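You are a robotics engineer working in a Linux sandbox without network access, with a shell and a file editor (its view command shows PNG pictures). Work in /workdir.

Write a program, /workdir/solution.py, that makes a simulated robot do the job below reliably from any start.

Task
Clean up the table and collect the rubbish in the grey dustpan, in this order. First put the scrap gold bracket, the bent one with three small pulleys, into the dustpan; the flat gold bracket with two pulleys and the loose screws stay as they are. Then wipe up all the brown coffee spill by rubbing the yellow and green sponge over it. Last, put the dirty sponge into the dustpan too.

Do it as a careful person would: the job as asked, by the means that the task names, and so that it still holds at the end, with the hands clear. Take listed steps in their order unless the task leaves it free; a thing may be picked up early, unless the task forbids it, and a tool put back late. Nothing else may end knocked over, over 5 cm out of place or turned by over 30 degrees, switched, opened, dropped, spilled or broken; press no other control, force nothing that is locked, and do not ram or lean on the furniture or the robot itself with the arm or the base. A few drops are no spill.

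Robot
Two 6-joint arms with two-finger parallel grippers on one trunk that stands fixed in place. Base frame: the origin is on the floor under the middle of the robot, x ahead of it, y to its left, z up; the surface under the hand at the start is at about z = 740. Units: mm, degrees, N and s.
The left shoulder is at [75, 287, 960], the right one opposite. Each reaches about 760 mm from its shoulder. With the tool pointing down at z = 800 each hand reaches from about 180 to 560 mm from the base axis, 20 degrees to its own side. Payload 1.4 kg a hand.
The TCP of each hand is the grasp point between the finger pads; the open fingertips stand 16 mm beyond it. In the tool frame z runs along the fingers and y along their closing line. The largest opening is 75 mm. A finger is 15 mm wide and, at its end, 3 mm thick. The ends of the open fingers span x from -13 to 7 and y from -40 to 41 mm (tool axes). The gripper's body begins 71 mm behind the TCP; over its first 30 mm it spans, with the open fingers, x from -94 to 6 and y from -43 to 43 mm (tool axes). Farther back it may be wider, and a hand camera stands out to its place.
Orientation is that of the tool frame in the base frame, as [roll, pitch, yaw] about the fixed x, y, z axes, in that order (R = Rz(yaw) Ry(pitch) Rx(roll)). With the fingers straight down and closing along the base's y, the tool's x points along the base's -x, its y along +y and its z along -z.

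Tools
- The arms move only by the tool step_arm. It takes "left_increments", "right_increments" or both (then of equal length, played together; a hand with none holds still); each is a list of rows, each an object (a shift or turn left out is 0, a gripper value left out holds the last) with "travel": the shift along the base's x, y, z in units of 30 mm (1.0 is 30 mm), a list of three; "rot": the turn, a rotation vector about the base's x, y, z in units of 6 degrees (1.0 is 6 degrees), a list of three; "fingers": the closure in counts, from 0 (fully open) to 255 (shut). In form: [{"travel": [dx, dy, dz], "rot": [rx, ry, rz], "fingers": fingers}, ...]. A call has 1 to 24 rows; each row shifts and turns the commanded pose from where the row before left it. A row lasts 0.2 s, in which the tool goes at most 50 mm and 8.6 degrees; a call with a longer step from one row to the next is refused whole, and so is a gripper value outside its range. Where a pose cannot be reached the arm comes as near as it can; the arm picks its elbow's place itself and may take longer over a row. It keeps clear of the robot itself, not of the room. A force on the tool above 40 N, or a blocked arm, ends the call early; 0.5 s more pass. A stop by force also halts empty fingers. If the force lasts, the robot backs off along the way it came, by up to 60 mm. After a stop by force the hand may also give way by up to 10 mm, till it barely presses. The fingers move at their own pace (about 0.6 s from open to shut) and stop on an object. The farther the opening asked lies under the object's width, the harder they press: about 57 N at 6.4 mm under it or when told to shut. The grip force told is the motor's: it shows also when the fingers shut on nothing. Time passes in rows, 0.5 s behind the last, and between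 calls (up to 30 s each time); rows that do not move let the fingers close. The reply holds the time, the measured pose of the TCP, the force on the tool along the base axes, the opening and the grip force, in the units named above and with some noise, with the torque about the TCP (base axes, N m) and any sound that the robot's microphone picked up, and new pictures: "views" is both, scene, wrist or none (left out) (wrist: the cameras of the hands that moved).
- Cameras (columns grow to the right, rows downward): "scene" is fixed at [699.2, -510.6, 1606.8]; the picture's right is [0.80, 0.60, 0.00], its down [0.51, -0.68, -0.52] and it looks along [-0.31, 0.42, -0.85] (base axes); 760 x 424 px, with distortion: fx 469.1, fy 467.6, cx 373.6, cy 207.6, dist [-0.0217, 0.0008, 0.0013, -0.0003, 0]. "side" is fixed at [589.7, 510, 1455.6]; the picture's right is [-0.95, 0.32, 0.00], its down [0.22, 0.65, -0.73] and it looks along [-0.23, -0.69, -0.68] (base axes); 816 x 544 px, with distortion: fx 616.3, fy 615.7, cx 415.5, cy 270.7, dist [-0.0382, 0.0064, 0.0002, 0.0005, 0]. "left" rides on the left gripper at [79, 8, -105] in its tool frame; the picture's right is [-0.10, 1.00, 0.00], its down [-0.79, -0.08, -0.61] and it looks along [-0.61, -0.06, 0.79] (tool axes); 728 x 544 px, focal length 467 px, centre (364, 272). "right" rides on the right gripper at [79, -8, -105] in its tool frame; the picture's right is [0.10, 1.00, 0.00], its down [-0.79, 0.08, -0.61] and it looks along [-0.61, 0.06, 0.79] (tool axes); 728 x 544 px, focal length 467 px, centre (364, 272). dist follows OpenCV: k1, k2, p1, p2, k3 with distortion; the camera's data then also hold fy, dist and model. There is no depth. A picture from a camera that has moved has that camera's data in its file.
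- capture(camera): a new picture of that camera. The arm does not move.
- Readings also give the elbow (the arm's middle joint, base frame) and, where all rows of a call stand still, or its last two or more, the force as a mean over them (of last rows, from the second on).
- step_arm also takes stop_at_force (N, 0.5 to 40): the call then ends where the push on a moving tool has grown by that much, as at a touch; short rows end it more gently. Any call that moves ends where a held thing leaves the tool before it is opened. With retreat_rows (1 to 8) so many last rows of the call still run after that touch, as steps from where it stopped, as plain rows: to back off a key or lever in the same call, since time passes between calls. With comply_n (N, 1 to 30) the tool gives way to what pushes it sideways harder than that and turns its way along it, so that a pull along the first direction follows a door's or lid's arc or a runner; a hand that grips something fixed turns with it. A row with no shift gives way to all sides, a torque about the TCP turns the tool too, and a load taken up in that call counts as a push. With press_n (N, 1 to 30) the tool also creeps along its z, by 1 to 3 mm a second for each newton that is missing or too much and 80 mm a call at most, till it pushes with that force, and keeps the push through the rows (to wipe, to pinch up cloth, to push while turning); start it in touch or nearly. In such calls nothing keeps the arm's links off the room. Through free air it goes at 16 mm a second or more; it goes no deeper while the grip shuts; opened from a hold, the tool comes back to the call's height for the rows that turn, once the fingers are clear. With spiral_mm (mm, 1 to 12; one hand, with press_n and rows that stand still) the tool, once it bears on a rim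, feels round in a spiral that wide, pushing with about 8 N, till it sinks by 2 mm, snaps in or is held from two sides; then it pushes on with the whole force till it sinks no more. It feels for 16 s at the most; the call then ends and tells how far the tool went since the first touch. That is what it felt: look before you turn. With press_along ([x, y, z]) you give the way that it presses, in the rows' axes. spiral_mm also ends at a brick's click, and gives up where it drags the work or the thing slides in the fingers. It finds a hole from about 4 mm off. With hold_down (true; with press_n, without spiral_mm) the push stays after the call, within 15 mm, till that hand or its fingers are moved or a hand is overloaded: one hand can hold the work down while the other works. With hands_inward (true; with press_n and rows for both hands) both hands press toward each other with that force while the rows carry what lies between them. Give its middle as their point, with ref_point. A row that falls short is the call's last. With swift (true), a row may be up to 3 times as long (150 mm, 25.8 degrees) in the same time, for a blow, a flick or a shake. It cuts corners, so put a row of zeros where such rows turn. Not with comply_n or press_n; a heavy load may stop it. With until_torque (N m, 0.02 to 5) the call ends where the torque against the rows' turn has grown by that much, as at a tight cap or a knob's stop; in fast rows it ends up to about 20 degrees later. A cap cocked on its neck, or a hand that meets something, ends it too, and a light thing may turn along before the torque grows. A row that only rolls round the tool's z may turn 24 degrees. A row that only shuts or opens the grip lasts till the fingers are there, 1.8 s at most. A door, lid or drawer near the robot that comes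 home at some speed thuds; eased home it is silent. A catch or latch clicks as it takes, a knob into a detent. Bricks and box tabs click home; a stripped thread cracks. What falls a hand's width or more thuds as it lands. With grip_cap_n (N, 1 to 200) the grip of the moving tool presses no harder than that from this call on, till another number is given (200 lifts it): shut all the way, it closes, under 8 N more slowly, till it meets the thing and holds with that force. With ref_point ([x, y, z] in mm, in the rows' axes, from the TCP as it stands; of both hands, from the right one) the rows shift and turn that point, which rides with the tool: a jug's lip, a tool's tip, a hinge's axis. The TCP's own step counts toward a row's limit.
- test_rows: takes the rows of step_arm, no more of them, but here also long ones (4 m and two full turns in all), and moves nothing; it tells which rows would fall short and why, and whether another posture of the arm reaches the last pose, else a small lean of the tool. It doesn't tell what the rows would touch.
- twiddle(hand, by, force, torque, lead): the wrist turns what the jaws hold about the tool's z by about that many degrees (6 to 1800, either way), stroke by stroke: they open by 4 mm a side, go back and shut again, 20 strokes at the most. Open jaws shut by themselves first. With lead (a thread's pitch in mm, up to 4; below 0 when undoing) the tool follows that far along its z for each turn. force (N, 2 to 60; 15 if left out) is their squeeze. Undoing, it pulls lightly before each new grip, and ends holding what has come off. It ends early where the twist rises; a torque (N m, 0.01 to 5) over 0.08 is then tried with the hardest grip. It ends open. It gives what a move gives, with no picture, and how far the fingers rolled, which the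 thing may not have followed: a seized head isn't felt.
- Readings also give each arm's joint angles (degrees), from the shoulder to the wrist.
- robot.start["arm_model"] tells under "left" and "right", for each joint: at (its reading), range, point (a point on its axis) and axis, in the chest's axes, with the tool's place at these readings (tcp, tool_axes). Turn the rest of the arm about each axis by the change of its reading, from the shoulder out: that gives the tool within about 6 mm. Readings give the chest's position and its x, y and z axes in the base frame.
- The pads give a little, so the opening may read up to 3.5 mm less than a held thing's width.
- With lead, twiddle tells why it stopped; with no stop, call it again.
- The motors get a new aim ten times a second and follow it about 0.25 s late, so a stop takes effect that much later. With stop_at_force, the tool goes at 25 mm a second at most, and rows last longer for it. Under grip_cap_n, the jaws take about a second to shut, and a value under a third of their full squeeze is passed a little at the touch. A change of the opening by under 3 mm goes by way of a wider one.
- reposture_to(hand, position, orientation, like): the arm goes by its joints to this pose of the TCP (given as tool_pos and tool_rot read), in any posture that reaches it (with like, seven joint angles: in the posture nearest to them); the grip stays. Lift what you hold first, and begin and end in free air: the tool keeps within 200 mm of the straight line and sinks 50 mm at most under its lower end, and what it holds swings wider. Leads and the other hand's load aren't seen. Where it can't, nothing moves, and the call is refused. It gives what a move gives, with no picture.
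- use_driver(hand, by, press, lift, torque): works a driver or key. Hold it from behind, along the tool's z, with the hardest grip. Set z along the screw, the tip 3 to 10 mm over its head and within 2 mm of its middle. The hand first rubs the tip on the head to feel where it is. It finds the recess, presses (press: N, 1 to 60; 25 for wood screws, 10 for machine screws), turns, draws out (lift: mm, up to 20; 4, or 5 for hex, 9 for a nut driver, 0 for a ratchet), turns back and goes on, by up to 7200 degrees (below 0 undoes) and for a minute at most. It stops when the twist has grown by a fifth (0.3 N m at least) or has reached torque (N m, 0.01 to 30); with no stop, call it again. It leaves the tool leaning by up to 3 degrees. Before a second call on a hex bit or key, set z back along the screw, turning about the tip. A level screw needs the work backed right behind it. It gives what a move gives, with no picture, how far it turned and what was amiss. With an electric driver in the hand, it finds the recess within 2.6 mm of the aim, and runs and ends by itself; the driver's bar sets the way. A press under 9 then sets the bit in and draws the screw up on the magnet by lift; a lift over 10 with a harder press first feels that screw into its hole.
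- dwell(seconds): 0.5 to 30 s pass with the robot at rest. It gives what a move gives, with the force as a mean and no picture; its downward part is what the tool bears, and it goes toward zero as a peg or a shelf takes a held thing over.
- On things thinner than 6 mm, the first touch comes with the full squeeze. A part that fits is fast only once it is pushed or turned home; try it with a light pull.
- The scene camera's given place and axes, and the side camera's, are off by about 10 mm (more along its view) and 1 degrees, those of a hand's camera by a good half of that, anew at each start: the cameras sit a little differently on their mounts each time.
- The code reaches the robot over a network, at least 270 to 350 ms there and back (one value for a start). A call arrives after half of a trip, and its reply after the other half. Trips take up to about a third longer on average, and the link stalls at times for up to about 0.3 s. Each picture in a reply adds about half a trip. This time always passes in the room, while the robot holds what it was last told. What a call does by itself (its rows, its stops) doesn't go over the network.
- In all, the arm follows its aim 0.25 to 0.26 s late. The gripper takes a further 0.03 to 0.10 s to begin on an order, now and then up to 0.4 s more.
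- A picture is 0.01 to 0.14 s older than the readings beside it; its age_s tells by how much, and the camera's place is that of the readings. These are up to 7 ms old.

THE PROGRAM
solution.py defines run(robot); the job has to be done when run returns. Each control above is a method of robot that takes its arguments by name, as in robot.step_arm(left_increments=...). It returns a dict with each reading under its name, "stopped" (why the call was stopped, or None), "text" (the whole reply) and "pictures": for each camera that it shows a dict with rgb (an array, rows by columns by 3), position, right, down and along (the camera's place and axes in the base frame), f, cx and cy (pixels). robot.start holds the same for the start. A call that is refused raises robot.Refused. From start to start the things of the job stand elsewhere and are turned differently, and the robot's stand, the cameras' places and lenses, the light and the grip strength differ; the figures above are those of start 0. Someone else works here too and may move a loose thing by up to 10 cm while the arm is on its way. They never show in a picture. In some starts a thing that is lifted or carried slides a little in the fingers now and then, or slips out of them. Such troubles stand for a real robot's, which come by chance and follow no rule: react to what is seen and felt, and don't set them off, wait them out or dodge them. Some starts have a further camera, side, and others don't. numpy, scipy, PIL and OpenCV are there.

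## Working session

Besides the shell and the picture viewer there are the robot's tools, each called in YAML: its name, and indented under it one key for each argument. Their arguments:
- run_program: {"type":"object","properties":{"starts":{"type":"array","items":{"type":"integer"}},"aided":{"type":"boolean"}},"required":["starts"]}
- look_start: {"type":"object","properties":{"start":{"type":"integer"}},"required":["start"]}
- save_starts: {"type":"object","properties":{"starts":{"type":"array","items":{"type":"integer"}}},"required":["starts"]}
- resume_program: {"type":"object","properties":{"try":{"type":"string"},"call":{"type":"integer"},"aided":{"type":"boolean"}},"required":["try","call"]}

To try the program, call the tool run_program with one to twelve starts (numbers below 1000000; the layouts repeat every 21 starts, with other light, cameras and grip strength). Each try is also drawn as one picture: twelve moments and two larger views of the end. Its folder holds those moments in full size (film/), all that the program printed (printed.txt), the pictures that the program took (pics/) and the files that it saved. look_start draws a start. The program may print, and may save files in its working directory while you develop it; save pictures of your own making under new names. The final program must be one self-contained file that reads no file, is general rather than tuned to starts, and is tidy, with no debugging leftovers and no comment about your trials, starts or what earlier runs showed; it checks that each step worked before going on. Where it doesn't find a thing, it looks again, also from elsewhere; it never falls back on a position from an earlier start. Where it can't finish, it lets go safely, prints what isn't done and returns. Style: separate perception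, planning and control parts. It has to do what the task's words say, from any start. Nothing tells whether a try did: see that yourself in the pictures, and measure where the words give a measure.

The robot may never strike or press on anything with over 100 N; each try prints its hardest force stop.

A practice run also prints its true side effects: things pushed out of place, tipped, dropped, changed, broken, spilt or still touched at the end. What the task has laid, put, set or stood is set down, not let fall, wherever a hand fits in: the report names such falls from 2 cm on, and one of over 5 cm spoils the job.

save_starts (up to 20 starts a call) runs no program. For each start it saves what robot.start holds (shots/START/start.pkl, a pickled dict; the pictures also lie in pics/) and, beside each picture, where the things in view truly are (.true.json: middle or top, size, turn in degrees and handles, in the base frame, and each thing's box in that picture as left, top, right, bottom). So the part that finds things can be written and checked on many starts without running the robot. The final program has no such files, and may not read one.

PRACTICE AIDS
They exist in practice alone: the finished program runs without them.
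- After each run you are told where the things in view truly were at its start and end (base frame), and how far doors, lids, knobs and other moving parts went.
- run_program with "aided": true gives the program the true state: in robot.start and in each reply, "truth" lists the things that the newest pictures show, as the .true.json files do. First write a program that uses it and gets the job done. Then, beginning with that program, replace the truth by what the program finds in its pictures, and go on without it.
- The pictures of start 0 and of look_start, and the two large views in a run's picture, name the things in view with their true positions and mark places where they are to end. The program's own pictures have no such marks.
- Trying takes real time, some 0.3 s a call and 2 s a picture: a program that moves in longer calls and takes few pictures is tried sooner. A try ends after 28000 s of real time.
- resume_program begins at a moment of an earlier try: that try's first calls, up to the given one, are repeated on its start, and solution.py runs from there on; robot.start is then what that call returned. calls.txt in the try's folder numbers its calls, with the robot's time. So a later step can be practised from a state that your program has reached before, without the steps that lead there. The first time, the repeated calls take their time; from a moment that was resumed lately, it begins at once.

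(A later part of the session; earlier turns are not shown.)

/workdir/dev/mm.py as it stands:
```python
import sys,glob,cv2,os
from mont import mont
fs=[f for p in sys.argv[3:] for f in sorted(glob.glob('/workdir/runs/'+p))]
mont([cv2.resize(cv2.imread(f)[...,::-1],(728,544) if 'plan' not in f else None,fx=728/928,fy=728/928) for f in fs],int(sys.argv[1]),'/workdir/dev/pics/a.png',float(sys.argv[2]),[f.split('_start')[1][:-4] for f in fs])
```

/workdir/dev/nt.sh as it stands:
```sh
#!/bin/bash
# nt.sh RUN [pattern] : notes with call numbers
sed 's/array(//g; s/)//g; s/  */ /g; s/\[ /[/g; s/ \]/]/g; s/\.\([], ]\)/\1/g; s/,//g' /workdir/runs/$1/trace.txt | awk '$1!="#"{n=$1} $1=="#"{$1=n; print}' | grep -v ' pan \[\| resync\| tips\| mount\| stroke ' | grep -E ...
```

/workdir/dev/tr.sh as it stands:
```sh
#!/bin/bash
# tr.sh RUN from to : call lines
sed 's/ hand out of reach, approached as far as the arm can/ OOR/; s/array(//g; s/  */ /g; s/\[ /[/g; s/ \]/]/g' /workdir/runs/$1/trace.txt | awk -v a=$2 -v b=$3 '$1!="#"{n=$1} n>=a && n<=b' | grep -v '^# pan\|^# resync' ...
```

run_program:
  starts: [46,0,18,44]
  aided: true

```text
start 46: the program ran to its end; ended at 103 s after 62 calls; force stops 0; side effects: dust sponge was laid on the spill, not wiped over it; picture: runs/017_start46/film.png
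truly, at the start (base frame, mm): three pulley bracket middle [671.0, -167.0, 753.0], turned 95.0 degrees; dustpan middle [425.0, -386.0, 772.0], turned 91.0 degrees; sponge middle [406.0, 97.0, 756.0]; 5 mm pan head screw middle [592.0, -11.0, 742.0], turned 93.0 degrees; 7 mm pan head screw middle [592.0, -23.0, 742.0], turned -39.0 degrees; sorting tray middle [628.0, -385.0, 750.0], turned -90.0 degrees; 5 mm pan head screw middle [599.0, -10.0, 742.0], turned 68.0 degrees; 7 mm pan head screw middle [598.0, -22.0, 742.0], turned -36.0 degrees; 8 mm pan head screw middle [606.0, 3.0, 746.0], turned 52.0 degrees; snapped dial cord middle [647.0, -96.0, 751.0]; 12.2 mm crowned washer middle [607.0, 2.0, 743.0], turned -19.0 degrees; 5 mm pan head screw middle [620.0, -55.0, 742.0], turned 107.0 degrees; 5 mm pan head screw middle [603.0, -19.0, 742.0], turned 174.0 degrees; 7 mm pan head screw middle [604.0, -14.0, 742.0], turned 114.0 degrees; 5 mm pan head screw middle [604.0, -26.0, 742.0], turned 119.0 degrees; split washer middle [629.0, -66.0, 740.0], turned -28.0 degrees
truly, at the end (base frame, mm): three pulley bracket middle [493.0, -343.0, 757.0], turned 95.0 degrees; dustpan middle [426.0, -386.0, 772.0], turned 90.0 degrees; sponge middle [406.0, 97.0, 756.0]; dial cord pulley middle [501.0, -345.0, 760.0], turned to 1.0 degrees (shut 0.0, open 360.0); dial cord pulley middle [492.0, -348.0, 751.0], turned to 0.4 degrees (shut 0.0, open 360.0); dial cord pulley middle [493.0, -364.0, 748.0], turned to -1.0 degrees (shut 0.0, open 360.0); sorting tray middle [628.0, -385.0, 750.0], turned -90.0 degrees; 6 mm pan head screw middle [656.0, -111.0, 742.0], turned -19.0 degrees; snapped dial cord middle [651.0, -99.0, 751.0]; 5 mm pan head screw middle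 [636.0, -87.0, 742.0], turned -81.0 degrees; 6 mm pan head screw middle [639.0, -82.0, 742.0], turned -65.0 degrees; 5 mm pan head screw middle [644.0, -79.0, 742.0], turned 14.0 degrees; 5 mm pan head screw middle [660.0, -89.0, 742.0], turned 15.0 degrees; 6 mm pan head screw middle [672.0, -98.0, 742.0], turned 72.0 degrees; 6 mm pan head screw middle [668.0, -93.0, 742.0], turned 88.0 degrees; split washer middle [629.0, -66.0, 740.0], turned -28.0 degrees
truly, parts that move: dial cord pulley turns from 0 (shut) to 360 (open) degrees: -0 at the start, -0 to -0 on the way, -0 at the end; dial cord pulley turns from 0 (shut) to 360 (open) degrees: -0 at the start, -0 to -0 on the way, -0 at the end; dial cord pulley turns from 0 (shut) to 360 (open) degrees: -0 at the start, -0 to -0 on the way, -0 at the end; dial cord pulley turns from 0 (shut) to 360 (open) degrees: 0 at the start, 0 to 0 on the way, 0 at the end; dial cord pulley turns from 0 (shut) to 360 (open) degrees: 1.2 at the start, 1.2 to 1.2 on the way, 1.2 at the end; dial cord pulley turns from 0 (shut) to 360 (open) degrees: 0.5 at the start, 0.5 to 0.5 on the way, 0.5 at the end; dial cord pulley turns from 0 (shut) to 360 (open) degrees: -1.2 at the start, -1.2 to -1.2 on the way, -1.2 at the end; dial cord pulley turns from 0 (shut) to 360 (open) degrees: 1.2 at the start, 1.2 to 1.2 on the way, 1.2 at the end
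None None

start 0: the program ran to its end; ended at 107 s after 62 calls; force stops 0; side effects: dust sponge was laid on the spill, not wiped over it; picture: runs/017_start0/film.png
truly, at the start (base frame, mm): three pulley bracket middle [679.0, -134.0, 753.0], turned -74.0 degrees; dustpan middle [445.0, -232.0, 772.0], turned -90.0 degrees; sponge middle [451.0, 140.0, 756.0]; sorting tray middle [628.0, -335.0, 750.0], turned -90.0 degrees; dial cord pulley middle [670.0, -133.0, 756.0], turned to -0.0 degrees (shut 0.0, open 360.0); snapped dial cord middle [647.0, -46.0, 751.0]; dial cord pulley middle [679.0, -128.0, 747.0], turned to -0.0 degrees (shut 0.0, open 360.0); dial cord pulley middle [620.0, 122.0, 749.0], turned to -0.0 degrees (shut 0.0, open 360.0); dial cord pulley middle [674.0, -113.0, 744.0], turned to 0.0 degrees (shut 0.0, open 360.0); 13 mm flat washer middle [623.0, 29.0, 740.0], turned -39.0 degrees; two pulley bracket middle [629.0, 110.0, 746.0], turned -90.0 degrees
truly, at the end (base frame, mm): three pulley bracket middle [509.0, -281.0, 757.0], turned -60.0 degrees; dustpan middle [445.0, -232.0, 772.0], turned -90.0 degrees; sponge middle [451.0, 140.0, 756.0]; dial cord pulley middle [501.0, -282.0, 760.0], turned to 1.3 degrees (shut 0.0, open 360.0); dial cord pulley middle [508.0, -275.0, 751.0], turned to -0.1 degrees (shut 0.0, open 360.0); dial cord pulley middle [500.0, -261.0, 748.0], turned to -8.7 degrees (shut 0.0, open 360.0); sorting tray middle [628.0, -335.0, 750.0], turned -90.0 degrees; 6 mm pan head screw middle [646.0, -59.0, 742.0], turned -158.0 degrees; bagged pot washer middle [772.0, -172.0, 741.0], turned -90.0 degrees; snapped dial cord middle [647.0, -46.0, 751.0]; tuner circuit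 board middle [730.0, -525.0, 749.0], turned -82.0 degrees; pulled tuning knob middle [630.0, -600.0, 749.0], turned -90.0 degrees; 6 mm pan head screw middle [639.0, -31.0, 742.0], turned -65.0 degrees; 6 mm pan head screw middle [672.0, -48.0, 742.0], turned 72.0 degrees; 5 mm pan head screw middle [660.0, -39.0, 742.0], turned 15.0 degrees; 6 mm pan head screw middle [668.0, -43.0, 742.0], turned 88.0 degrees
truly, parts that move: dial cord pulley turns from 0 (shut) to 360 (open) degrees: -0 at the start, -0 to -0 on the way, -0 at the end; dial cord pulley turns from 0 (shut) to 360 (open) degrees: -0 at the start, -0 to -0 on the way, -0 at the end; dial cord pulley turns from 0 (shut) to 360 (open) degrees: -0 at the start, -0 to -0 on the way, -0 at the end; dial cord pulley turns from 0 (shut) to 360 (open) degrees: 0 at the start, 0 to 0 on the way, 0 at the end; dial cord pulley turns from 0 (shut) to 360 (open) degrees: -0 at the start, -0 to -0 on the way, -0 at the end; dial cord pulley turns from 0 (shut) to 360 (open) degrees: -0 at the start, -0 to -0 on the way, -0 at the end; parts scale tare button slides from 0 (shut) to 2 (open) mm: -0 at the start, -0 to -0 on the way, -0 at the end; dial cord pulley turns from 0 (shut) to 360 (open) degrees: 0.8 at the start, 0.8 to 0.8 on the way, 0.8 at the end
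None None

start 18: the program ran to its end; ended at 204 s after 121 calls; force stops 0; side effects: dust sponge was laid on the spill, not wiped over it; picture: runs/017_start18/film.png
truly, at the start (base frame, mm): three pulley bracket middle [693.0, -156.0, 753.0], turned -35.0 degrees; dustpan middle [445.0, -232.0, 772.0], turned -90.0 degrees; sponge middle [374.0, 170.0, 756.0]; sorting tray middle [628.0, -335.0, 750.0], turned -90.0 degrees; 7 mm pan head screw middle [592.0, 27.0, 742.0], turned -39.0 degrees; 7 mm pan head screw middle [599.0, 53.0, 742.0], turned 179.0 degrees; 8 mm pan head screw middle [606.0, 53.0, 746.0], turned 52.0 degrees; 12.2 mm crowned washer middle [607.0, 52.0, 743.0], turned -19.0 degrees; dial cord pulley middle [620.0, 122.0, 749.0], turned to -0.0 degrees (shut 0.0, open 360.0); dial cord pulley middle [686.0, -161.0, 756.0], turned to -0.0 degrees (shut 0.0, open 360.0); dial cord pulley middle [676.0, -142.0, 744.0], turned to 0.0 degrees (shut 0.0, open 360.0); snapped dial cord middle [647.0, -46.0, 751.0]; two pulley bracket middle [629.0, 110.0, 746.0], turned -90.0 degrees; dial cord pulley middle [689.0, -152.0, 747.0], turned to -0.0 degrees (shut 0.0, open 360.0); dial pointer carriage middle [638.0, 79.0, 747.0], turned -86.0 degrees
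truly, at the end (base frame, mm): three pulley bracket middle [719.0, -124.0, 753.0], turned -11.0 degrees; dustpan middle [445.0, -232.0, 772.0], turned -90.0 degrees; sponge middle [374.0, 170.0, 756.0]; dial cord pulley middle [715.0, -131.0, 756.0], turned to 89.6 degrees (shut 0.0, open 360.0); dial cord pulley middle [698.0, -118.0, 744.0], turned to -0.6 degrees (shut 0.0, open 360.0); dial cord pulley middle [714.0, -121.0, 747.0], turned to 1.2 degrees (shut 0.0, open 360.0); 6 mm pan head screw middle [646.0, -59.0, 742.0], turned -158.0 degrees; snapped dial cord middle [647.0, -46.0, 751.0]; 6 mm pan head screw middle [672.0, -48.0, 742.0], turned 72.0 degrees; 8 mm pan head screw middle [692.0, -53.0, 742.0], turned -72.0 degrees; 6 mm pan head screw middle [668.0, -43.0, 742.0], turned 88.0 degrees; snapped dial cord middle [700.0, -48.0, 748.0]; 5 mm pan head screw middle [660.0, -39.0, 742.0], turned 15.0 degrees; 6 mm pan head screw middle [681.0, -39.0, 742.0], turned 58.0 degrees; 5 mm pan head screw middle [664.0, -34.0, 742.0], turned 73.0 degrees; 6 mm pan head screw middle [639.0, -31.0, 742.0], turned -65.0 degrees
truly, parts that move: dial cord pulley turns from 0 (shut) to 360 (open) degrees: -0 at the start, -0 to -0 on the way, -0 at the end; dial cord pulley turns from 0 (shut) to 360 (open) degrees: -0 at the start, -0 to -0 on the way, -0 at the end; dial cord pulley turns from 0 (shut) to 360 (open) degrees: 0 at the start, 0 to 0 on the way, 0 at the end; dial cord pulley turns from 0 (shut) to 360 (open) degrees: -0 at the start, -0 to -0 on the way, -0 at the end; dial cord pulley turns from 0 (shut) to 360 (open) degrees: -0 at the start, -0 to -0 on the way, -0 at the end; dial cord pulley turns from 0 (shut) to 360 (open) degrees: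 -0 at the start, -0 to -0 on the way, -0 at the end; parts scale tare button slides from 0 (shut) to 2 (open) mm: -0 at the start, -0 to -0 on the way, -0 at the end; dial cord pulley turns from 0 (shut) to 360 (open) degrees: -0 at the start, -0 to -0 on the way, -0 at the end
TROUBLE the fingers missed the bracket
TROUBLE the fingers missed the bracket
TROUBLE the bracket is out of reach
TROUBLE the bracket is out of reach
TROUBLE the bracket is out of reach
TROUBLE the bracket is out of reach
None the bracket is out of reach

start 44: the program ran to its end; ended at 124 s after 74 calls; force stops 0; side effects: dust sponge was laid on the spill, not wiped over it; picture: runs/017_start44/film.png
truly, at the start (base frame, mm): three pulley bracket middle [571.0, -28.0, 753.0], turned -148.0 degrees; dustpan middle [421.0, -310.0, 772.0], turned -91.0 degrees; sponge middle [461.0, 239.0, 756.0]; dial cord pulley middle [569.0, -19.0, 756.0], turned to -0.0 degrees (shut 0.0, open 360.0); dial cord pulley middle [576.0, -26.0, 747.0], turned to -0.0 degrees (shut 0.0, open 360.0); dial cord pulley middle [620.0, 122.0, 749.0], turned to -0.0 degrees (shut 0.0, open 360.0); dial cord pulley middle [590.0, -18.0, 744.0], turned to 0.0 degrees (shut 0.0, open 360.0); two pulley bracket middle [630.0, 110.0, 746.0], turned -90.0 degrees; 13 mm flat washer middle [623.0, 29.0, 740.0], turned -39.0 degrees; dial pointer carriage middle [638.0, 79.0, 747.0], turned -86.0 degrees; dial cord pulley middle [650.0, 101.0, 749.0], turned to -0.0 degrees (shut 0.0, open 360.0); 12.8 mm crowned washer middle [661.0, 48.0, 740.0], turned -73.0 degrees; snapped dial cord middle [647.0, -46.0, 751.0]; 12.8 mm crowned washer middle [664.0, -4.0, 740.0], turned -56.0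 degrees
truly, at the end (base frame, mm): three pulley bracket middle [486.0, -355.0, 757.0], turned 132.0 degrees; dustpan middle [421.0, -310.0, 772.0], turned -91.0 degrees; sponge middle [461.0, 239.0, 756.0]; dial cord pulley middle [494.0, -352.0, 760.0], turned to -0.2 degrees (shut 0.0, open 360.0); dial cord pulley middle [488.0, -360.0, 751.0], turned to 0.0 degrees (shut 0.0, open 360.0); dial cord pulley middle [499.0, -372.0, 748.0], turned to 0.2 degrees (shut 0.0, open 360.0); sorting tray middle [628.0, -335.0, 750.0], turned -90.0 degrees; pulled tuning knob middle [630.0, -600.0, 749.0], turned -90.0 degrees; tuner circuit board middle [730.0, -525.0, 749.0], turned -82.0 degrees; pulled tone knob middle [615.0, -655.0, 749.0], turned -10.0 degrees; 6 mm pan head screw middle [646.0, -59.0, 742.0], turned -158.0 degrees; snapped dial cord middle [647.0, -46.0, 751.0]; bagged pot washer middle [772.0, -172.0, 741.0], turned -90.0 degrees; pulled tone knob middle [665.0, -645.0, 749.0], turned -50.0 degrees; 5 mm pan head screw middle [636.0, -37.0, 742.0], turned -81.0 degrees; 6 mm pan head screw middle [639.0, -32.0, 742.0], turned -65.0 degrees
truly, parts that move: dial cord pulley turns from 0 (shut) to 360 (open) degrees: -0 at the start, -0 to -0 on the way, -0 at the end; dial cord pulley turns from 0 (shut) to 360 (open) degrees: -0 at the start, -0 to -0 on the way, -0 at the end; dial cord pulley turns from 0 (shut) to 360 (open) degrees: -0 at the start, -0 to -0 on the way, -0 at the end; dial cord pulley turns from 0 (shut) to 360 (open) degrees: 0 at the start, 0 to 0 on the way, 0 at the end; dial cord pulley turns from 0 (shut) to 360 (open) degrees: -0 at the start, -0 to -0 on the way, -0 at the end; dial cord pulley turns from 0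 (shut) to 360 (open) degrees: -0 at the start, -0 to -0 on the way, -0 at the end; parts scale tare button slides from 0 (shut) to 2 (open) mm: -0 at the start, -0 to -0 on the way, -0 at the end; dial cord pulley turns from 0 (shut) to 360 (open) degrees: -0.1 at the start, -0.1 to -0.1 on the way, -0.1 at the end
None None
```

```bash
cd /workdir/dev; cat > bs.sh <<'E'
#!/bin/bash
for r in $(cd /workdir/runs; ls -d $1); do echo == $r; /workdir/dev/nt.sh $r "${2:-plan|touch|held|TROUBLE|set down|miss|offset}" 230 | sed 's/ at \[[^]]*\]//; s/(\[.*True//; s/(\[.*False//; s/the right arm was stopped: stopped in//; s/; the commanded.*//; s/ thing yaw [-0-9.]*//; s/ None//; s/bracket //' | tr '\n' '|'; echo; done
E
chmod +x bs.sh; ./bs.sh '017*'; python mm.py 5 0.45 '017*/d*[od].jpg'
```

```text
== 017_start0
27 plan right cost 29.69 posture [10.6 33.4 -6.7 -100] zxy [-91.4 34 0] slack 37.28|32 offset [6.8 6.4 -12.8] -1.28|41 touch 5.78 -12.81|42 offset [-1.1 0.1 -0.4] 0.24|42 miss [1.4 -7.9 0]|45 held 0.21 w 7.1 in hand [19.8 -9.7 13.5] thought [17.9 0 18.2]|45 plan right cost 1.19 posture [-11.9 33.4 15.4 -69.5] zxy [-77 36.4 1] slack 139.58|47 held 0.24 w 7.1 in hand [18.5 -9.1 13.3] thought [17.9 0 18.2]|56 set down 3.8|
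== 017_start18
27 plan right cost 58.02 posture [8.4 44.1 -1 -54.5] zxy [-37.1 34 -30] slack 12.48|31 offset [-7.2 -3.1 0.5] -0.51|40 touch 2.28 0.47|41 offset [-5.2 -0.5 -0.7] 9.44|41 miss [-10.4 -8.4 0]|44 offset [6 -1.5 0.5] -0.72|53 touch 0.77 2.58|54 offset [-6.9 3.4 -0.7] 1.27|54 miss [-4.3 1.2 0]|57 offset [6.5 -2.3 0] -1.26|66 touch 0.68 2.67|67 offset [-6.3 2.2 -0.6] 1.05|67 miss [2 -0.2 0]|72 TROUBLE the fingers missed the bracket|76 plan right cost 90.81 posture [7.8 51.6 7 -39.7] zxy [-15.2 34 -42] slack 8.96|81 offset [-3.3 0.6 0.9] 1.7|89 touch 3.11 0.89|90 offset [-11 -0.2 -2] 0.14|90 miss [-17.3 -9 0]|93 offset [8.7 -3 1.1] -0.54|102 touch 0.94 3.05|103 offset [-8.3 3.3 -1.7] 1.26|103 miss [-0.4 2.8 0]|106 TROUBLE the fingers missed the bracket|109 TROUBLE the is out of reach|113 TROUBLE the is out of reach|117 TROUBLE the is out of reach|121 TROUBLE the is out of reach|
== 017_start44
27 plan right cost 15.79 posture [28.5 23.5 -5 -11.3] zxy [16.1 0 -24] slack 36.01|31 offset [4.3 0.4 -6.6] -4.53|39 touch 4.7 -6.57|40 offset [-3.2 0.2 -1.4] 0.15|40 miss [4.7 0.3 0]|43 offset [0.7 1.6 -1.5] 3.11|51 touch 3.17 -4.73|52 offset [-1.4 -2.4 -1.2] 0.36|52 miss [0.3 2.2 0]|55 held 0.12 w 10.6 in hand [-21 6.7 17] thought [-22.7 0 16.3]|55 plan right cost 2.42 posture [-0.6 5.8 -24 -76.3] zxy [-78.1 0.1 -24.6] slack 119.16|57 held 0.10 w 10.2 in hand [-19.5 10.7 16.8] thought [-22.7 0 16.3]|67 set down 3.4|
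== 017_start46
27 plan right cost 44.31 posture [16.6 32.6 4.2 66.3] zxy [79.6 -28 -18] slack 25.95|32 offset [2.1 1.3 -5.9] 1.35|40 touch 3.54 -5.88|41 offset [-3.2 -1.8 0.2] -1.21|41 miss [-3.3 7.4 0]|44 held 0.23 w 8.4 in hand [19.8 -5.8 6.2] thought [25 0 4.6]|44 plan right cost 4.15 posture [-3 31.4 14.7 83.2] zxy [79.5 -29.4 -18.5] slack 98.45|46 held 0.21 w 8.4 in hand [19 -5.5 6.1] thought [25 0 4.6]|55 set down 3.2|
```

View /workdir/dev/pics/a.png

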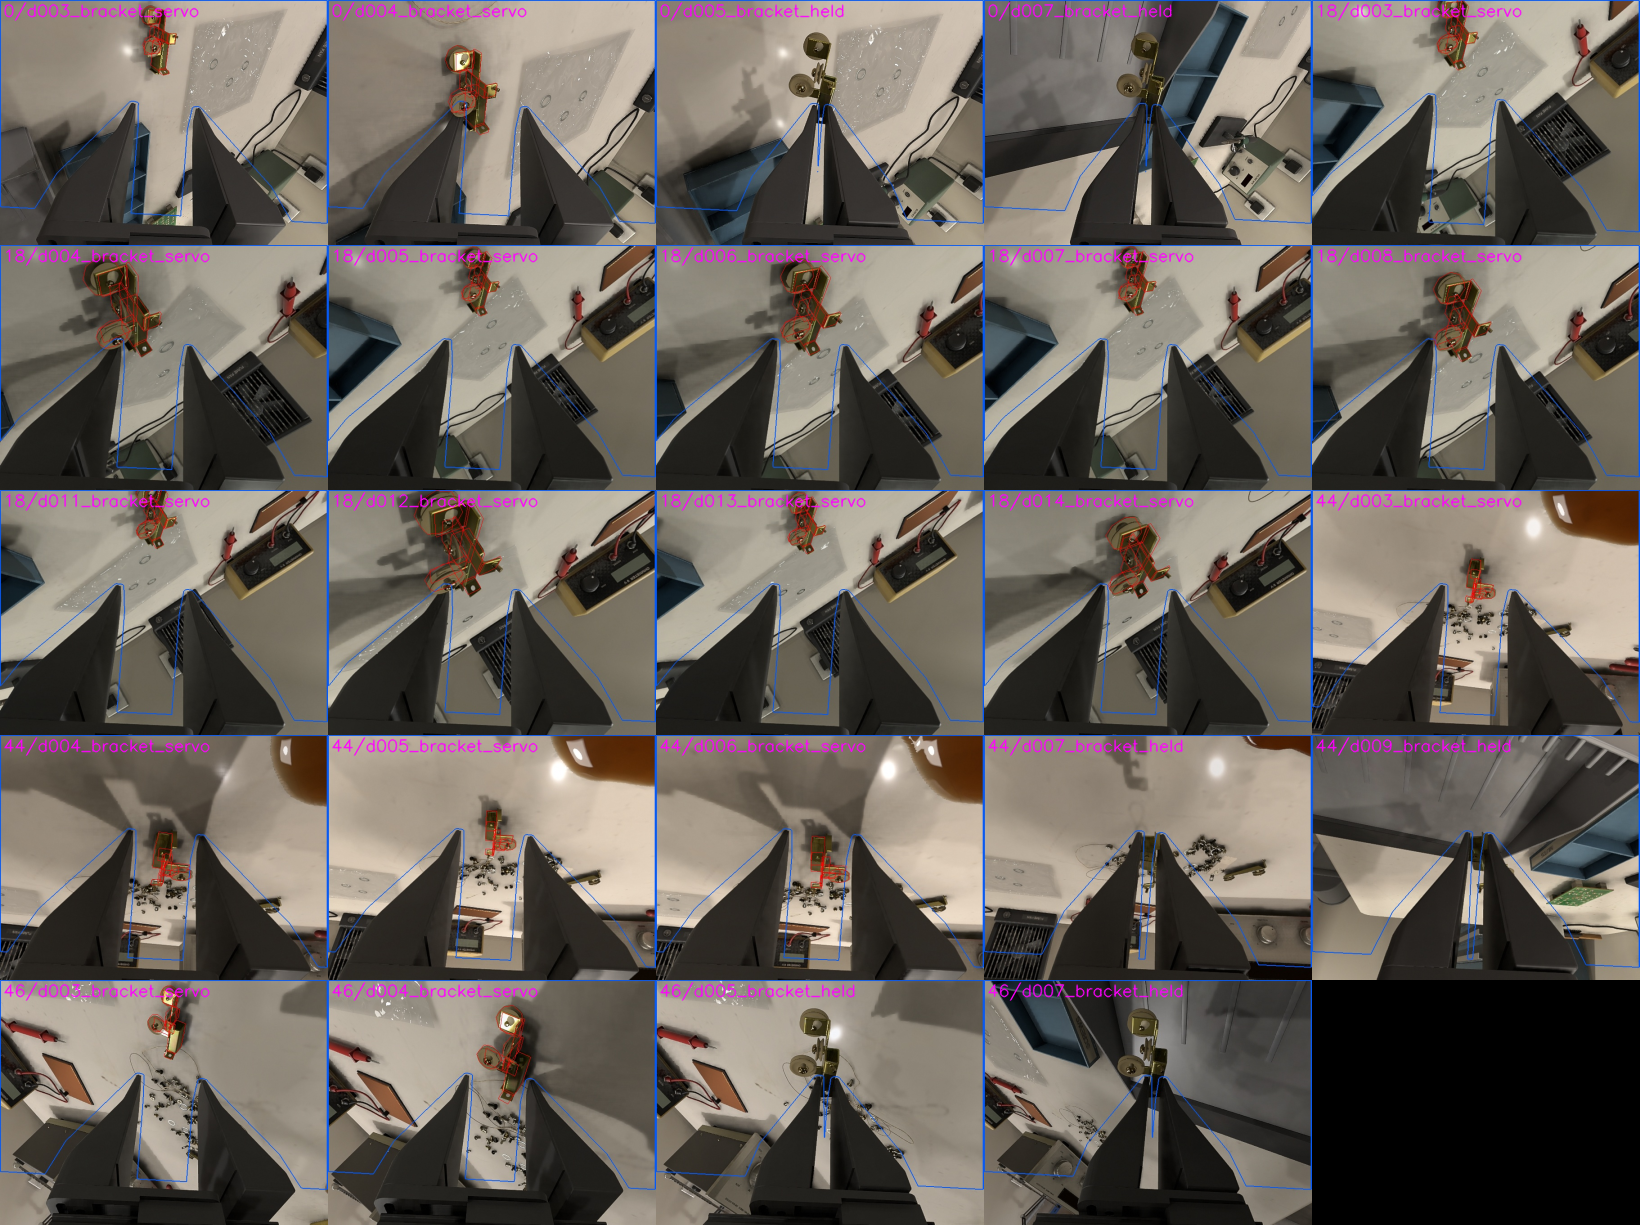

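```bash
cd /workdir/dev; ./tr.sh 017_start18 35 41 130 | grep -v '^#'; ./tr.sh 017_start18 63 71 150 | grep -v '^#'; ./tr.sh 017_start18 103 104 150 | grep -v '^#'; for r in 18 0 44 46; do ./nt.sh 017_start$r 'servo' 200 | sed 's/bracket servo.*err//' | tr '\n' '|'; echo; done
```

```text
35 r t 65.0 n 1 p [696.4 -174.2 779.3] e [0.7 1.1 6.7] [0.1 -0.6 -0.1] f [-8.5 -1.3 2.3] w 40.1 0.1 sl 24 
36 r t 66.2 n 2 p [702.5 -173.2 774.2] e [1.3 1.4 7.6] [0.3 -0.8 -0.] f [-9.8 -0.1 1.2] w 40.1 0.1 sl 19 
37 r t 67.5 n 2 p [709.2 -172.8 770.4] e [2.2 1.1 9.8] [0.3 -1. 0.1] f [-10.4 -1.6 2.2] w 40.1 0.1 sl 13 
38 r t 68.6 n 1 p [714.2 -172.2 770.7] e [4.6 1.5 16.1] [0.3 -1.4 -0.] f [-4.5 -0.3 3.3] w 40.1 0.0 sl 10 
39 r t 69.7 n 1 p [717.3 -170.5 770.] e [4.9 2.8 21.4] [0.4 -1.6 0.1] f [-17.4 -2.3 5.7] w 40.1 0.0 sl 7 
40 r t 70.7 n 1 p [717.6 -171. 771.2] e [5.2 2.3 14.] [0.4 -1.6 0.1] f [5.9 -0.2 0.5] w 40.1 0.0 sl 7 
41 r t 71.8 n 1 p [717.6 -171.2 770.9] e [5.2 2.1 13.7] [0.4 -1.6 0.1] f [1.1 1. 1.4] w 40.0 0.0 sl 7 
63 r t 102.8 n 2 p [698.5 -167.9 771.5] e [2.8 -1.2 8.8] [0. -1. 0.3] f [-9.6 -1.2 1.9] w 40.1 0.0 sl 15 
64 r t 103.9 n 1 p [700.5 -167.5 770.8] e [3.3 -1.2 14.1] [0. -1.1 0.3] f [-9.1 -1.2 3.5] w 40.1 0.2 sl 14 
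65 r t 105.1 n 1 p [702.2 -167.3 770.6] e [4.2 -1.2 19.9] [0.1 -1.3 0.3] f [-12.6 -1.5 5.6] w 40.1 0.1 sl 13 
66 r t 106.1 n 1 p [702.4 -167.5 771.6] e [4.4 -1.4 12.8] [0.1 -1.3 0.3] f [-5.1 -1.2 1.3] w 40.1 0.0 sl 13 
67 r t 107.2 n 1 p [702.3 -167.5 771.3] e [4.3 -1.4 12.5] [0.1 -1.3 0.3] f [-7.1 -1.4 2.3] w 40.1 0.2 sl 13 
68 r t 111.0 n 4 p [709.4 -165.2 772.2] e [11.4 0.9 24.8] [0.9 -3.3 0.1] f [-4.1 -0.6 0.6] w 0.0 32.5 sl 13 stopped in row 4 (right hand): the held th
70 r t 113.6 n 4 p [709.4 -165.4 772.5] e [0. -0.2 0.3] [0. 0. 0.] f [-2.1 -0.4 0.1] w 0.0 32.5 sl 12 
71 r t 115.5 n 4 p [709.5 -165.6 772.6] e [0.1 -0.4 0.4] [0. 0. 0.] f [-1.1 -0.1 0.5] w 40.2 0.0 sl 12 
103 r t 168.6 n 1 p [717. -160.6 771.3] e [5.4 -1.2 12.2] [0.2 -1.7 0.2] f [-3.2 -1.4 2.6] w 39.9 0.1 sl 19 
104 r t 172.5 n 4 p [714.7 -158.4 758.6] e [3.1 1. 10.9] [0.6 -0.9 0.1] f [-8.1 -1.6 3.2] w 0.0 42.3 sl 18 
31  [0.9 -1.8 1] yaw -15|41  [-3.7 -3 -1.2] yaw -14|44  [0.7 -3.7 1] yaw -15|54  [-4.4 -0.6 -1.1] yaw -14|57  [0.3 -2.6 0.5] yaw -15|67  [-4.4 -0.7 -0.9] yaw -14|81  [2.4 -2.6 1.4] yaw -13|90  [-4.4 -3.4 -3.1] yaw -13|93  [0.1 -5.9 1.6] yaw -14|103  [-5.2 -2.6 -2.1] yaw -13|
32  [4.9 0.3 -13.8] yaw -19|42  [3.6 0.1 -1.1] yaw -18|
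31  [6.1 3 -6.5] yaw -20|40  [5.5 4.3 -2.4] yaw -20|43  [3.2 4.7 -1.1] yaw -17|52  [4.4 3.2 -2] yaw -17|
32  [6 -1.6 -6] yaw -14|41  [2.1 -4.4 1.3] yaw -15|
```

```bash
cd /workdir/dev && wc -l p0.py p1.py p2.py p3.py && cat build.sh && cat p0.py
```

```text
  279 p0.py
  418 p1.py
  283 p2.py
  587 p3.py
 1567 total
#!/bin/bash
cd /workdir/dev
if [ "$1" = final ]; then cat p0.py p1.py p2.py p3.py | grep -v '#D$' > ../solution.py
else cat p0.py p1.py p2.py p3.py dbg.py > ../solution.py; fi
if [ "$1" = bracket ]; then cat >> ../solution.py <<'P'
def _only(self):
    print(self.persist(self.survey), self.persist(lambda: self.put_in_pan(BRACKET)))
Cleanup.run = _only
P
fi
python -m py_compile ../solution.py && wc -l ../solution.py
"""Cleans up a workbench with a two-armed robot.

The bent three-pulley bracket goes into the dustpan, the coffee is rubbed up with the sponge, and
the sponge follows the bracket. Units are mm, degrees and N, in the robot's base frame.
"""
from contextlib import suppress
from dataclasses import dataclass, replace
from typing import Callable

import cv2
import numpy as np
from scipy.ndimage import maximum_filter1d
from scipy.optimize import least_squares, minimize
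from scipy.spatial.transform import Rotation

TABLE_Z = 740.0
WORK_LOW, WORK_HIGH = np.array([220.0, -640.0]), np.array([790.0, 520.0])
UP = np.array([0.0, 0.0, 1.0])
LEVEL = np.array([1.0, 1.0, 0.0])

# The arm's links, and places on the hand in tool axes.
SHOULDER_OFFSET, UPPER_ARM, FOREARM, WRIST_LINK = 20.0, 264.0, 252.3, 74.0
FINGERS_DOWN = np.diag([-1.0, 1.0, -1.0])
WRIST = np.array([-44.3, 0.0, -166.0])
PAD_MIDDLE = np.array([-4.0, 0.0, 4.0])
# The edges of a finger's pad: outward normal and distance from the TCP.
PAD_EDGES = np.array([[1, 0, 0, 7.5], [0, 0, 1, 16], [-0.81, 0, 0.585, 19.1]])
OPEN_FINGERTIPS = np.array([[8.0, -40.0, 16.0], [8.0, 40.0, 16.0]])
FULL_OPENING = 75.0
# Cuts through a finger: z, least x, greatest x, thickness.
FINGER_CUTS = np.array([[-64, -92, 9, 28], [-46, -92, 9, 26], [-20, -38, 8, 15], [16, -12, 7, 3]])

SPONGE_SIZE = (94.0, 64.0, 32.0)
SPONGE_CORNER = 7.5
BRACKET_SIZE = (56.0, 28.0, 27.0)
# The bent bracket's outline is wider than this, the flat one's slimmer.
BENT_WIDTH = 21.0
# Its sheet metal as ranges of x, y and z: first the square tube at one end, then that tube's lug.
BRACKET_BOXES = (((0, 25), (3, 11.5), (0, 13.5)), ((24, 27), (4, 11), (13, 20)),
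                 ((-11, -3), (3, 4), (0, 21)), ((-11, -3), (3, 11), (21, 22)),
                 ((-27, 0), (3, 4), (7, 14)), ((-26, -16), (-8, 3), (7, 8)),
                 ((-3, 8), (-13, 3), (12, 13)), ((-12, 0), (-2, 3), (1, 13)))
BRACKET_PULLEYS = ((-1, -9, 16), (-21, -5, 4))
PULLEY_RADIUS, TUBE_WIDTH = 7.2, 8.5
# The tilts and rolls in which it can come to rest.
BRACKET_RESTS = ((0, 0), (0, -90), (8, 167), (10, 54))
CLUTTER_HEIGHT = 22.0

# The dustpan in its own axes: x runs from the handle to the lip, z up from the table.
PAN_FRONT, PAN_LIP, PAN_SLOPE, PAN_BACK, PAN_HANDLE = 171.0, 129.0, 8.0, -43.0, -171.0
PAN_HALF_WIDTH, PAN_HANDLE_HALF_WIDTH = 121.0, 12.0
PAN_FLOOR, PAN_WALL, PAN_HANDLE_BOTTOM, PAN_HANDLE_TOP = 3.0, 55.0, 41.0, 64.0

RANGE_DOUBT = 3.0
PULLEY_CLEARANCE = 4.0
HOVER_CLEARANCE = 20.0
TRAVEL_CLEARANCE = 25.0
WIPE_OVERLAP = 16.0
# How far under the table's surface the soft arm is aimed while it rubs.
WIPE_DEPTH = 12.0
GRIP_FORCE = 25.0
ROWS_PER_CALL = 24
ATTEMPTS = 8


# --------------------------------------------------------------------------------------------------
# Geometry
# --------------------------------------------------------------------------------------------------

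def turn(axes, angles):
    """Rotation matrices for angles about moving axes, such as "ZXY"."""
    return Rotation.from_euler(axes, angles, degrees=True).as_matrix()


def turn_by(vector):
    return Rotation.from_rotvec(vector, degrees=True).as_matrix()


def heading(yaw):
    return np.array([np.cos(np.radians(yaw)), np.sin(np.radians(yaw)), 0.0])


def apart(a, b):
    """The distance between places as seen from above."""
    return np.linalg.norm(np.asarray(a)[..., :2] - np.asarray(b)[..., :2], axis=-1)


def nearest(things, place):
    return min(things, key=lambda thing: apart(thing.centre, place), default=None)


def skew(a, b):
    """The signed angle between two lines, given by their directions."""
    return (a - b + 90) % 180 - 90


def at_height(point, z):
    return np.array([point[0], point[1], z], float)


def combinations(*values):
    return np.stack(np.meshgrid(*values, indexing="ij"), -1).reshape(-1, len(values)).astype(float)


def in_work_area(point):
    return bool(np.all(point[:2] > WORK_LOW) and np.all(point[:2] < WORK_HIGH))


def flat_area(points):
    return cv2.contourArea(np.float32(points[:, :2]))


def flat_hull(points):
    return points[cv2.convexHull(np.float32(points[:, :2]), returnPoints=False)[:, 0]]


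class Grid:
    """A top-down raster of a part of the table: rows run along x, columns along y."""

    def __init__(self, low, high, cell):
        self.low, self.cell = np.asarray(low, float), cell
        self.shape = tuple(np.ceil((high - self.low) / cell).astype(int))
        self.xy = self.low + cell * np.moveaxis(np.indices(self.shape), 0, -1)

    def points(self, z=TABLE_Z):
        return np.dstack([self.xy, np.full(self.shape, z)])

    def sample(self, layer, points):
        index = np.rint((points[..., :2] - self.low) / self.cell).astype(int)
        index = np.clip(index, 0, np.array(self.shape) - 1)
        return layer[index[..., 0], index[..., 1]]


BENCH = Grid(WORK_LOW, WORK_HIGH, 2.5)


@dataclass
class Pose:
    """A pose of the tool, or a stack of them."""

    position: np.ndarray
    rotation: np.ndarray

    def __getitem__(self, index):
        return Pose(self.position[index], self.rotation[index])

    def shifted(self, shift):
        return Pose(self.position + shift, self.rotation)

    def turned(self, rotation, about):
        return Pose(about + rotation @ (self.position - about), rotation @ self.rotation)

    def drawn_back(self, height):
        """Moved back along the fingers until it stands that much higher."""
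        return self.shifted(self.rotation[..., 2] * height / self.rotation[..., 2:, 2])

    def to_base(self, points):
        return self.position[..., None, :] + points @ np.swapaxes(self.rotation, -1, -2)

    def to_tool(self, points):
        return (points - self.position) @ self.rotation

    def pad_depth(self, points):
        """How far points lie within the outline of the finger pads; negative outside."""
        local = (points - self.position[..., None, :]) @ self.rotation
        return np.min(PAD_EDGES[:, 3] - local @ PAD_EDGES[:, :3].T, axis=-1)

    def tip_rise(self, travel):
        """How far the lower fingertip rises while slanted fingers close by that much."""
        return np.abs(self.rotation[..., 2:, 1]) * travel / 2 * UP

    def centring_shift(self, point):
        """The level shift that brings a point midway between the fingers."""
        closing = self.rotation[..., 1]
        beside = np.sum(closing * (point - self.position), axis=-1, keepdims=True)
        return closing * LEVEL * beside / (1 - closing[..., 2:] ** 2)

    def way_to(self, other):
        """The shift and the rotation vector that lead to another pose."""
        rotation = Rotation.from_matrix(other.rotation @ self.rotation.T)
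        return other.position - self.position, rotation.as_rotvec(degrees=True)


@dataclass
class Thing:
    """An upright box round something seen; yaw is the direction of its length.

    Where more is known of it, shape holds its convex parts in the box's axes.
    """

    centre: np.ndarray
    yaw: float
    size: tuple
    whole: bool = True
    shape: tuple = ()

    def parts(self):
        axes = turn("Z", self.yaw)
        return [self.centre + part @ axes.T for part in self.shape]

    def points(self, count=2):
        unit = combinations(*[np.linspace(-0.5, 0.5, count)] * 2, [-0.5, 0.5])
        return self.centre + (unit * self.size) @ turn("Z", self.yaw).T

    def inside(self, points):
        """How far places lie within its outline; negative outside."""
        local = (points - self.centre) @ turn("Z", self.yaw)
        return np.min(np.array(self.size[:2]) / 2 - np.abs(local[..., :2]), axis=-1)


@dataclass
class Spill:
    centre: np.ndarray
    outline: np.ndarray
    whole: bool


@dataclass
class Dustpan:
    origin: np.ndarray
    yaw: float

    def to_base(self, points):
        return self.origin + np.asarray(points, float) @ turn("Z", self.yaw).T

    def to_own(self, points):
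        return (points - self.origin) @ turn("Z", self.yaw)

    def holds(self, point):
        x, y, _ = self.to_own(point)
        return PAN_BACK < x < PAN_LIP and abs(y) < PAN_HALF_WIDTH

    def stands_like(self, other):
        return apart(self.parts()[0], other.parts()[0]).mean() < 20

    def parts(self):
        """The corners of its body, its handle and its lip."""
        sides = (-PAN_HALF_WIDTH, PAN_HALF_WIDTH)
        profile = ((PAN_FRONT, 0), (PAN_SLOPE, PAN_WALL), (PAN_BACK, PAN_WALL), (PAN_BACK, 0))
        body = [(x, y, z) for x, z in profile for y in sides]
        ends = ((PAN_BACK, PAN_HANDLE_BOTTOM + 7), (PAN_HANDLE, PAN_HANDLE_TOP - 7))
        handle = [(x, y * PAN_HANDLE_HALF_WIDTH, z + rise)
                  for x, z in ends for y, rise in ((-1, 0), (1, 0), (0, -7), (0, 7))]
        lip = [(x, y, 1) for x in (PAN_LIP, PAN_FRONT) for y in sides]
        return [self.to_base(part) for part in (body, handle, lip)]

    def heights(self, points, with_handle=True):
        """How far its walls and its handle rise over the table at these places."""
        own = self.to_own(points)
        x, y = own[..., 0], np.abs(own[..., 1])
        body = (x > PAN_BACK) & (x < PAN_FRONT) & (y < PAN_HALF_WIDTH)
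        side = np.interp(x, [PAN_SLOPE, PAN_FRONT], [PAN_WALL, PAN_FLOOR])
        handle = (x > PAN_HANDLE) & (x <= PAN_BACK) & (y < PAN_HANDLE_HALF_WIDTH) & with_handle
        parts = [handle, body & (x < PAN_BACK + 12), body & (y > PAN_HALF_WIDTH - 5), body]
        return np.select(parts, [PAN_HANDLE_TOP, PAN_WALL, side, PAN_FLOOR])


def finger_points(opening, side):
    """Points on the faces of one finger, in tool axes."""
    points = []
    for z in (16, 8, 0, -10, -20, -33, -46, -64):
        least, most, thickness = (np.interp(z, FINGER_CUTS[:, 0], cut) for cut in FINGER_CUTS.T[1:])
        across = np.linspace(least, most, 2 + int((most - least) / 14))
        points.append(combinations(across, side * (opening / 2 + np.array([0, thickness])), [z]))
    return np.vstack(points)


def hand_parts(opening):
    """Points on the two fingers, the gripper's body, the wrist and the camera, in tool axes."""
    body = combinations(np.linspace(-94, 8, 4), np.linspace(-66, 66, 5), [-62, -85])
    wrist = combinations([-85, -10], [-40, 40], [-85, -240])
    camera = np.vstack([combinations([72, 100], [-22, 0, 22], [-100, -128]), [[20, 0, -130]]])
    return [finger_points(opening, -1), finger_points(opening, 1), body, wrist, camera]


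def hand_points(opening):
    return np.vstack(hand_parts(opening))
```

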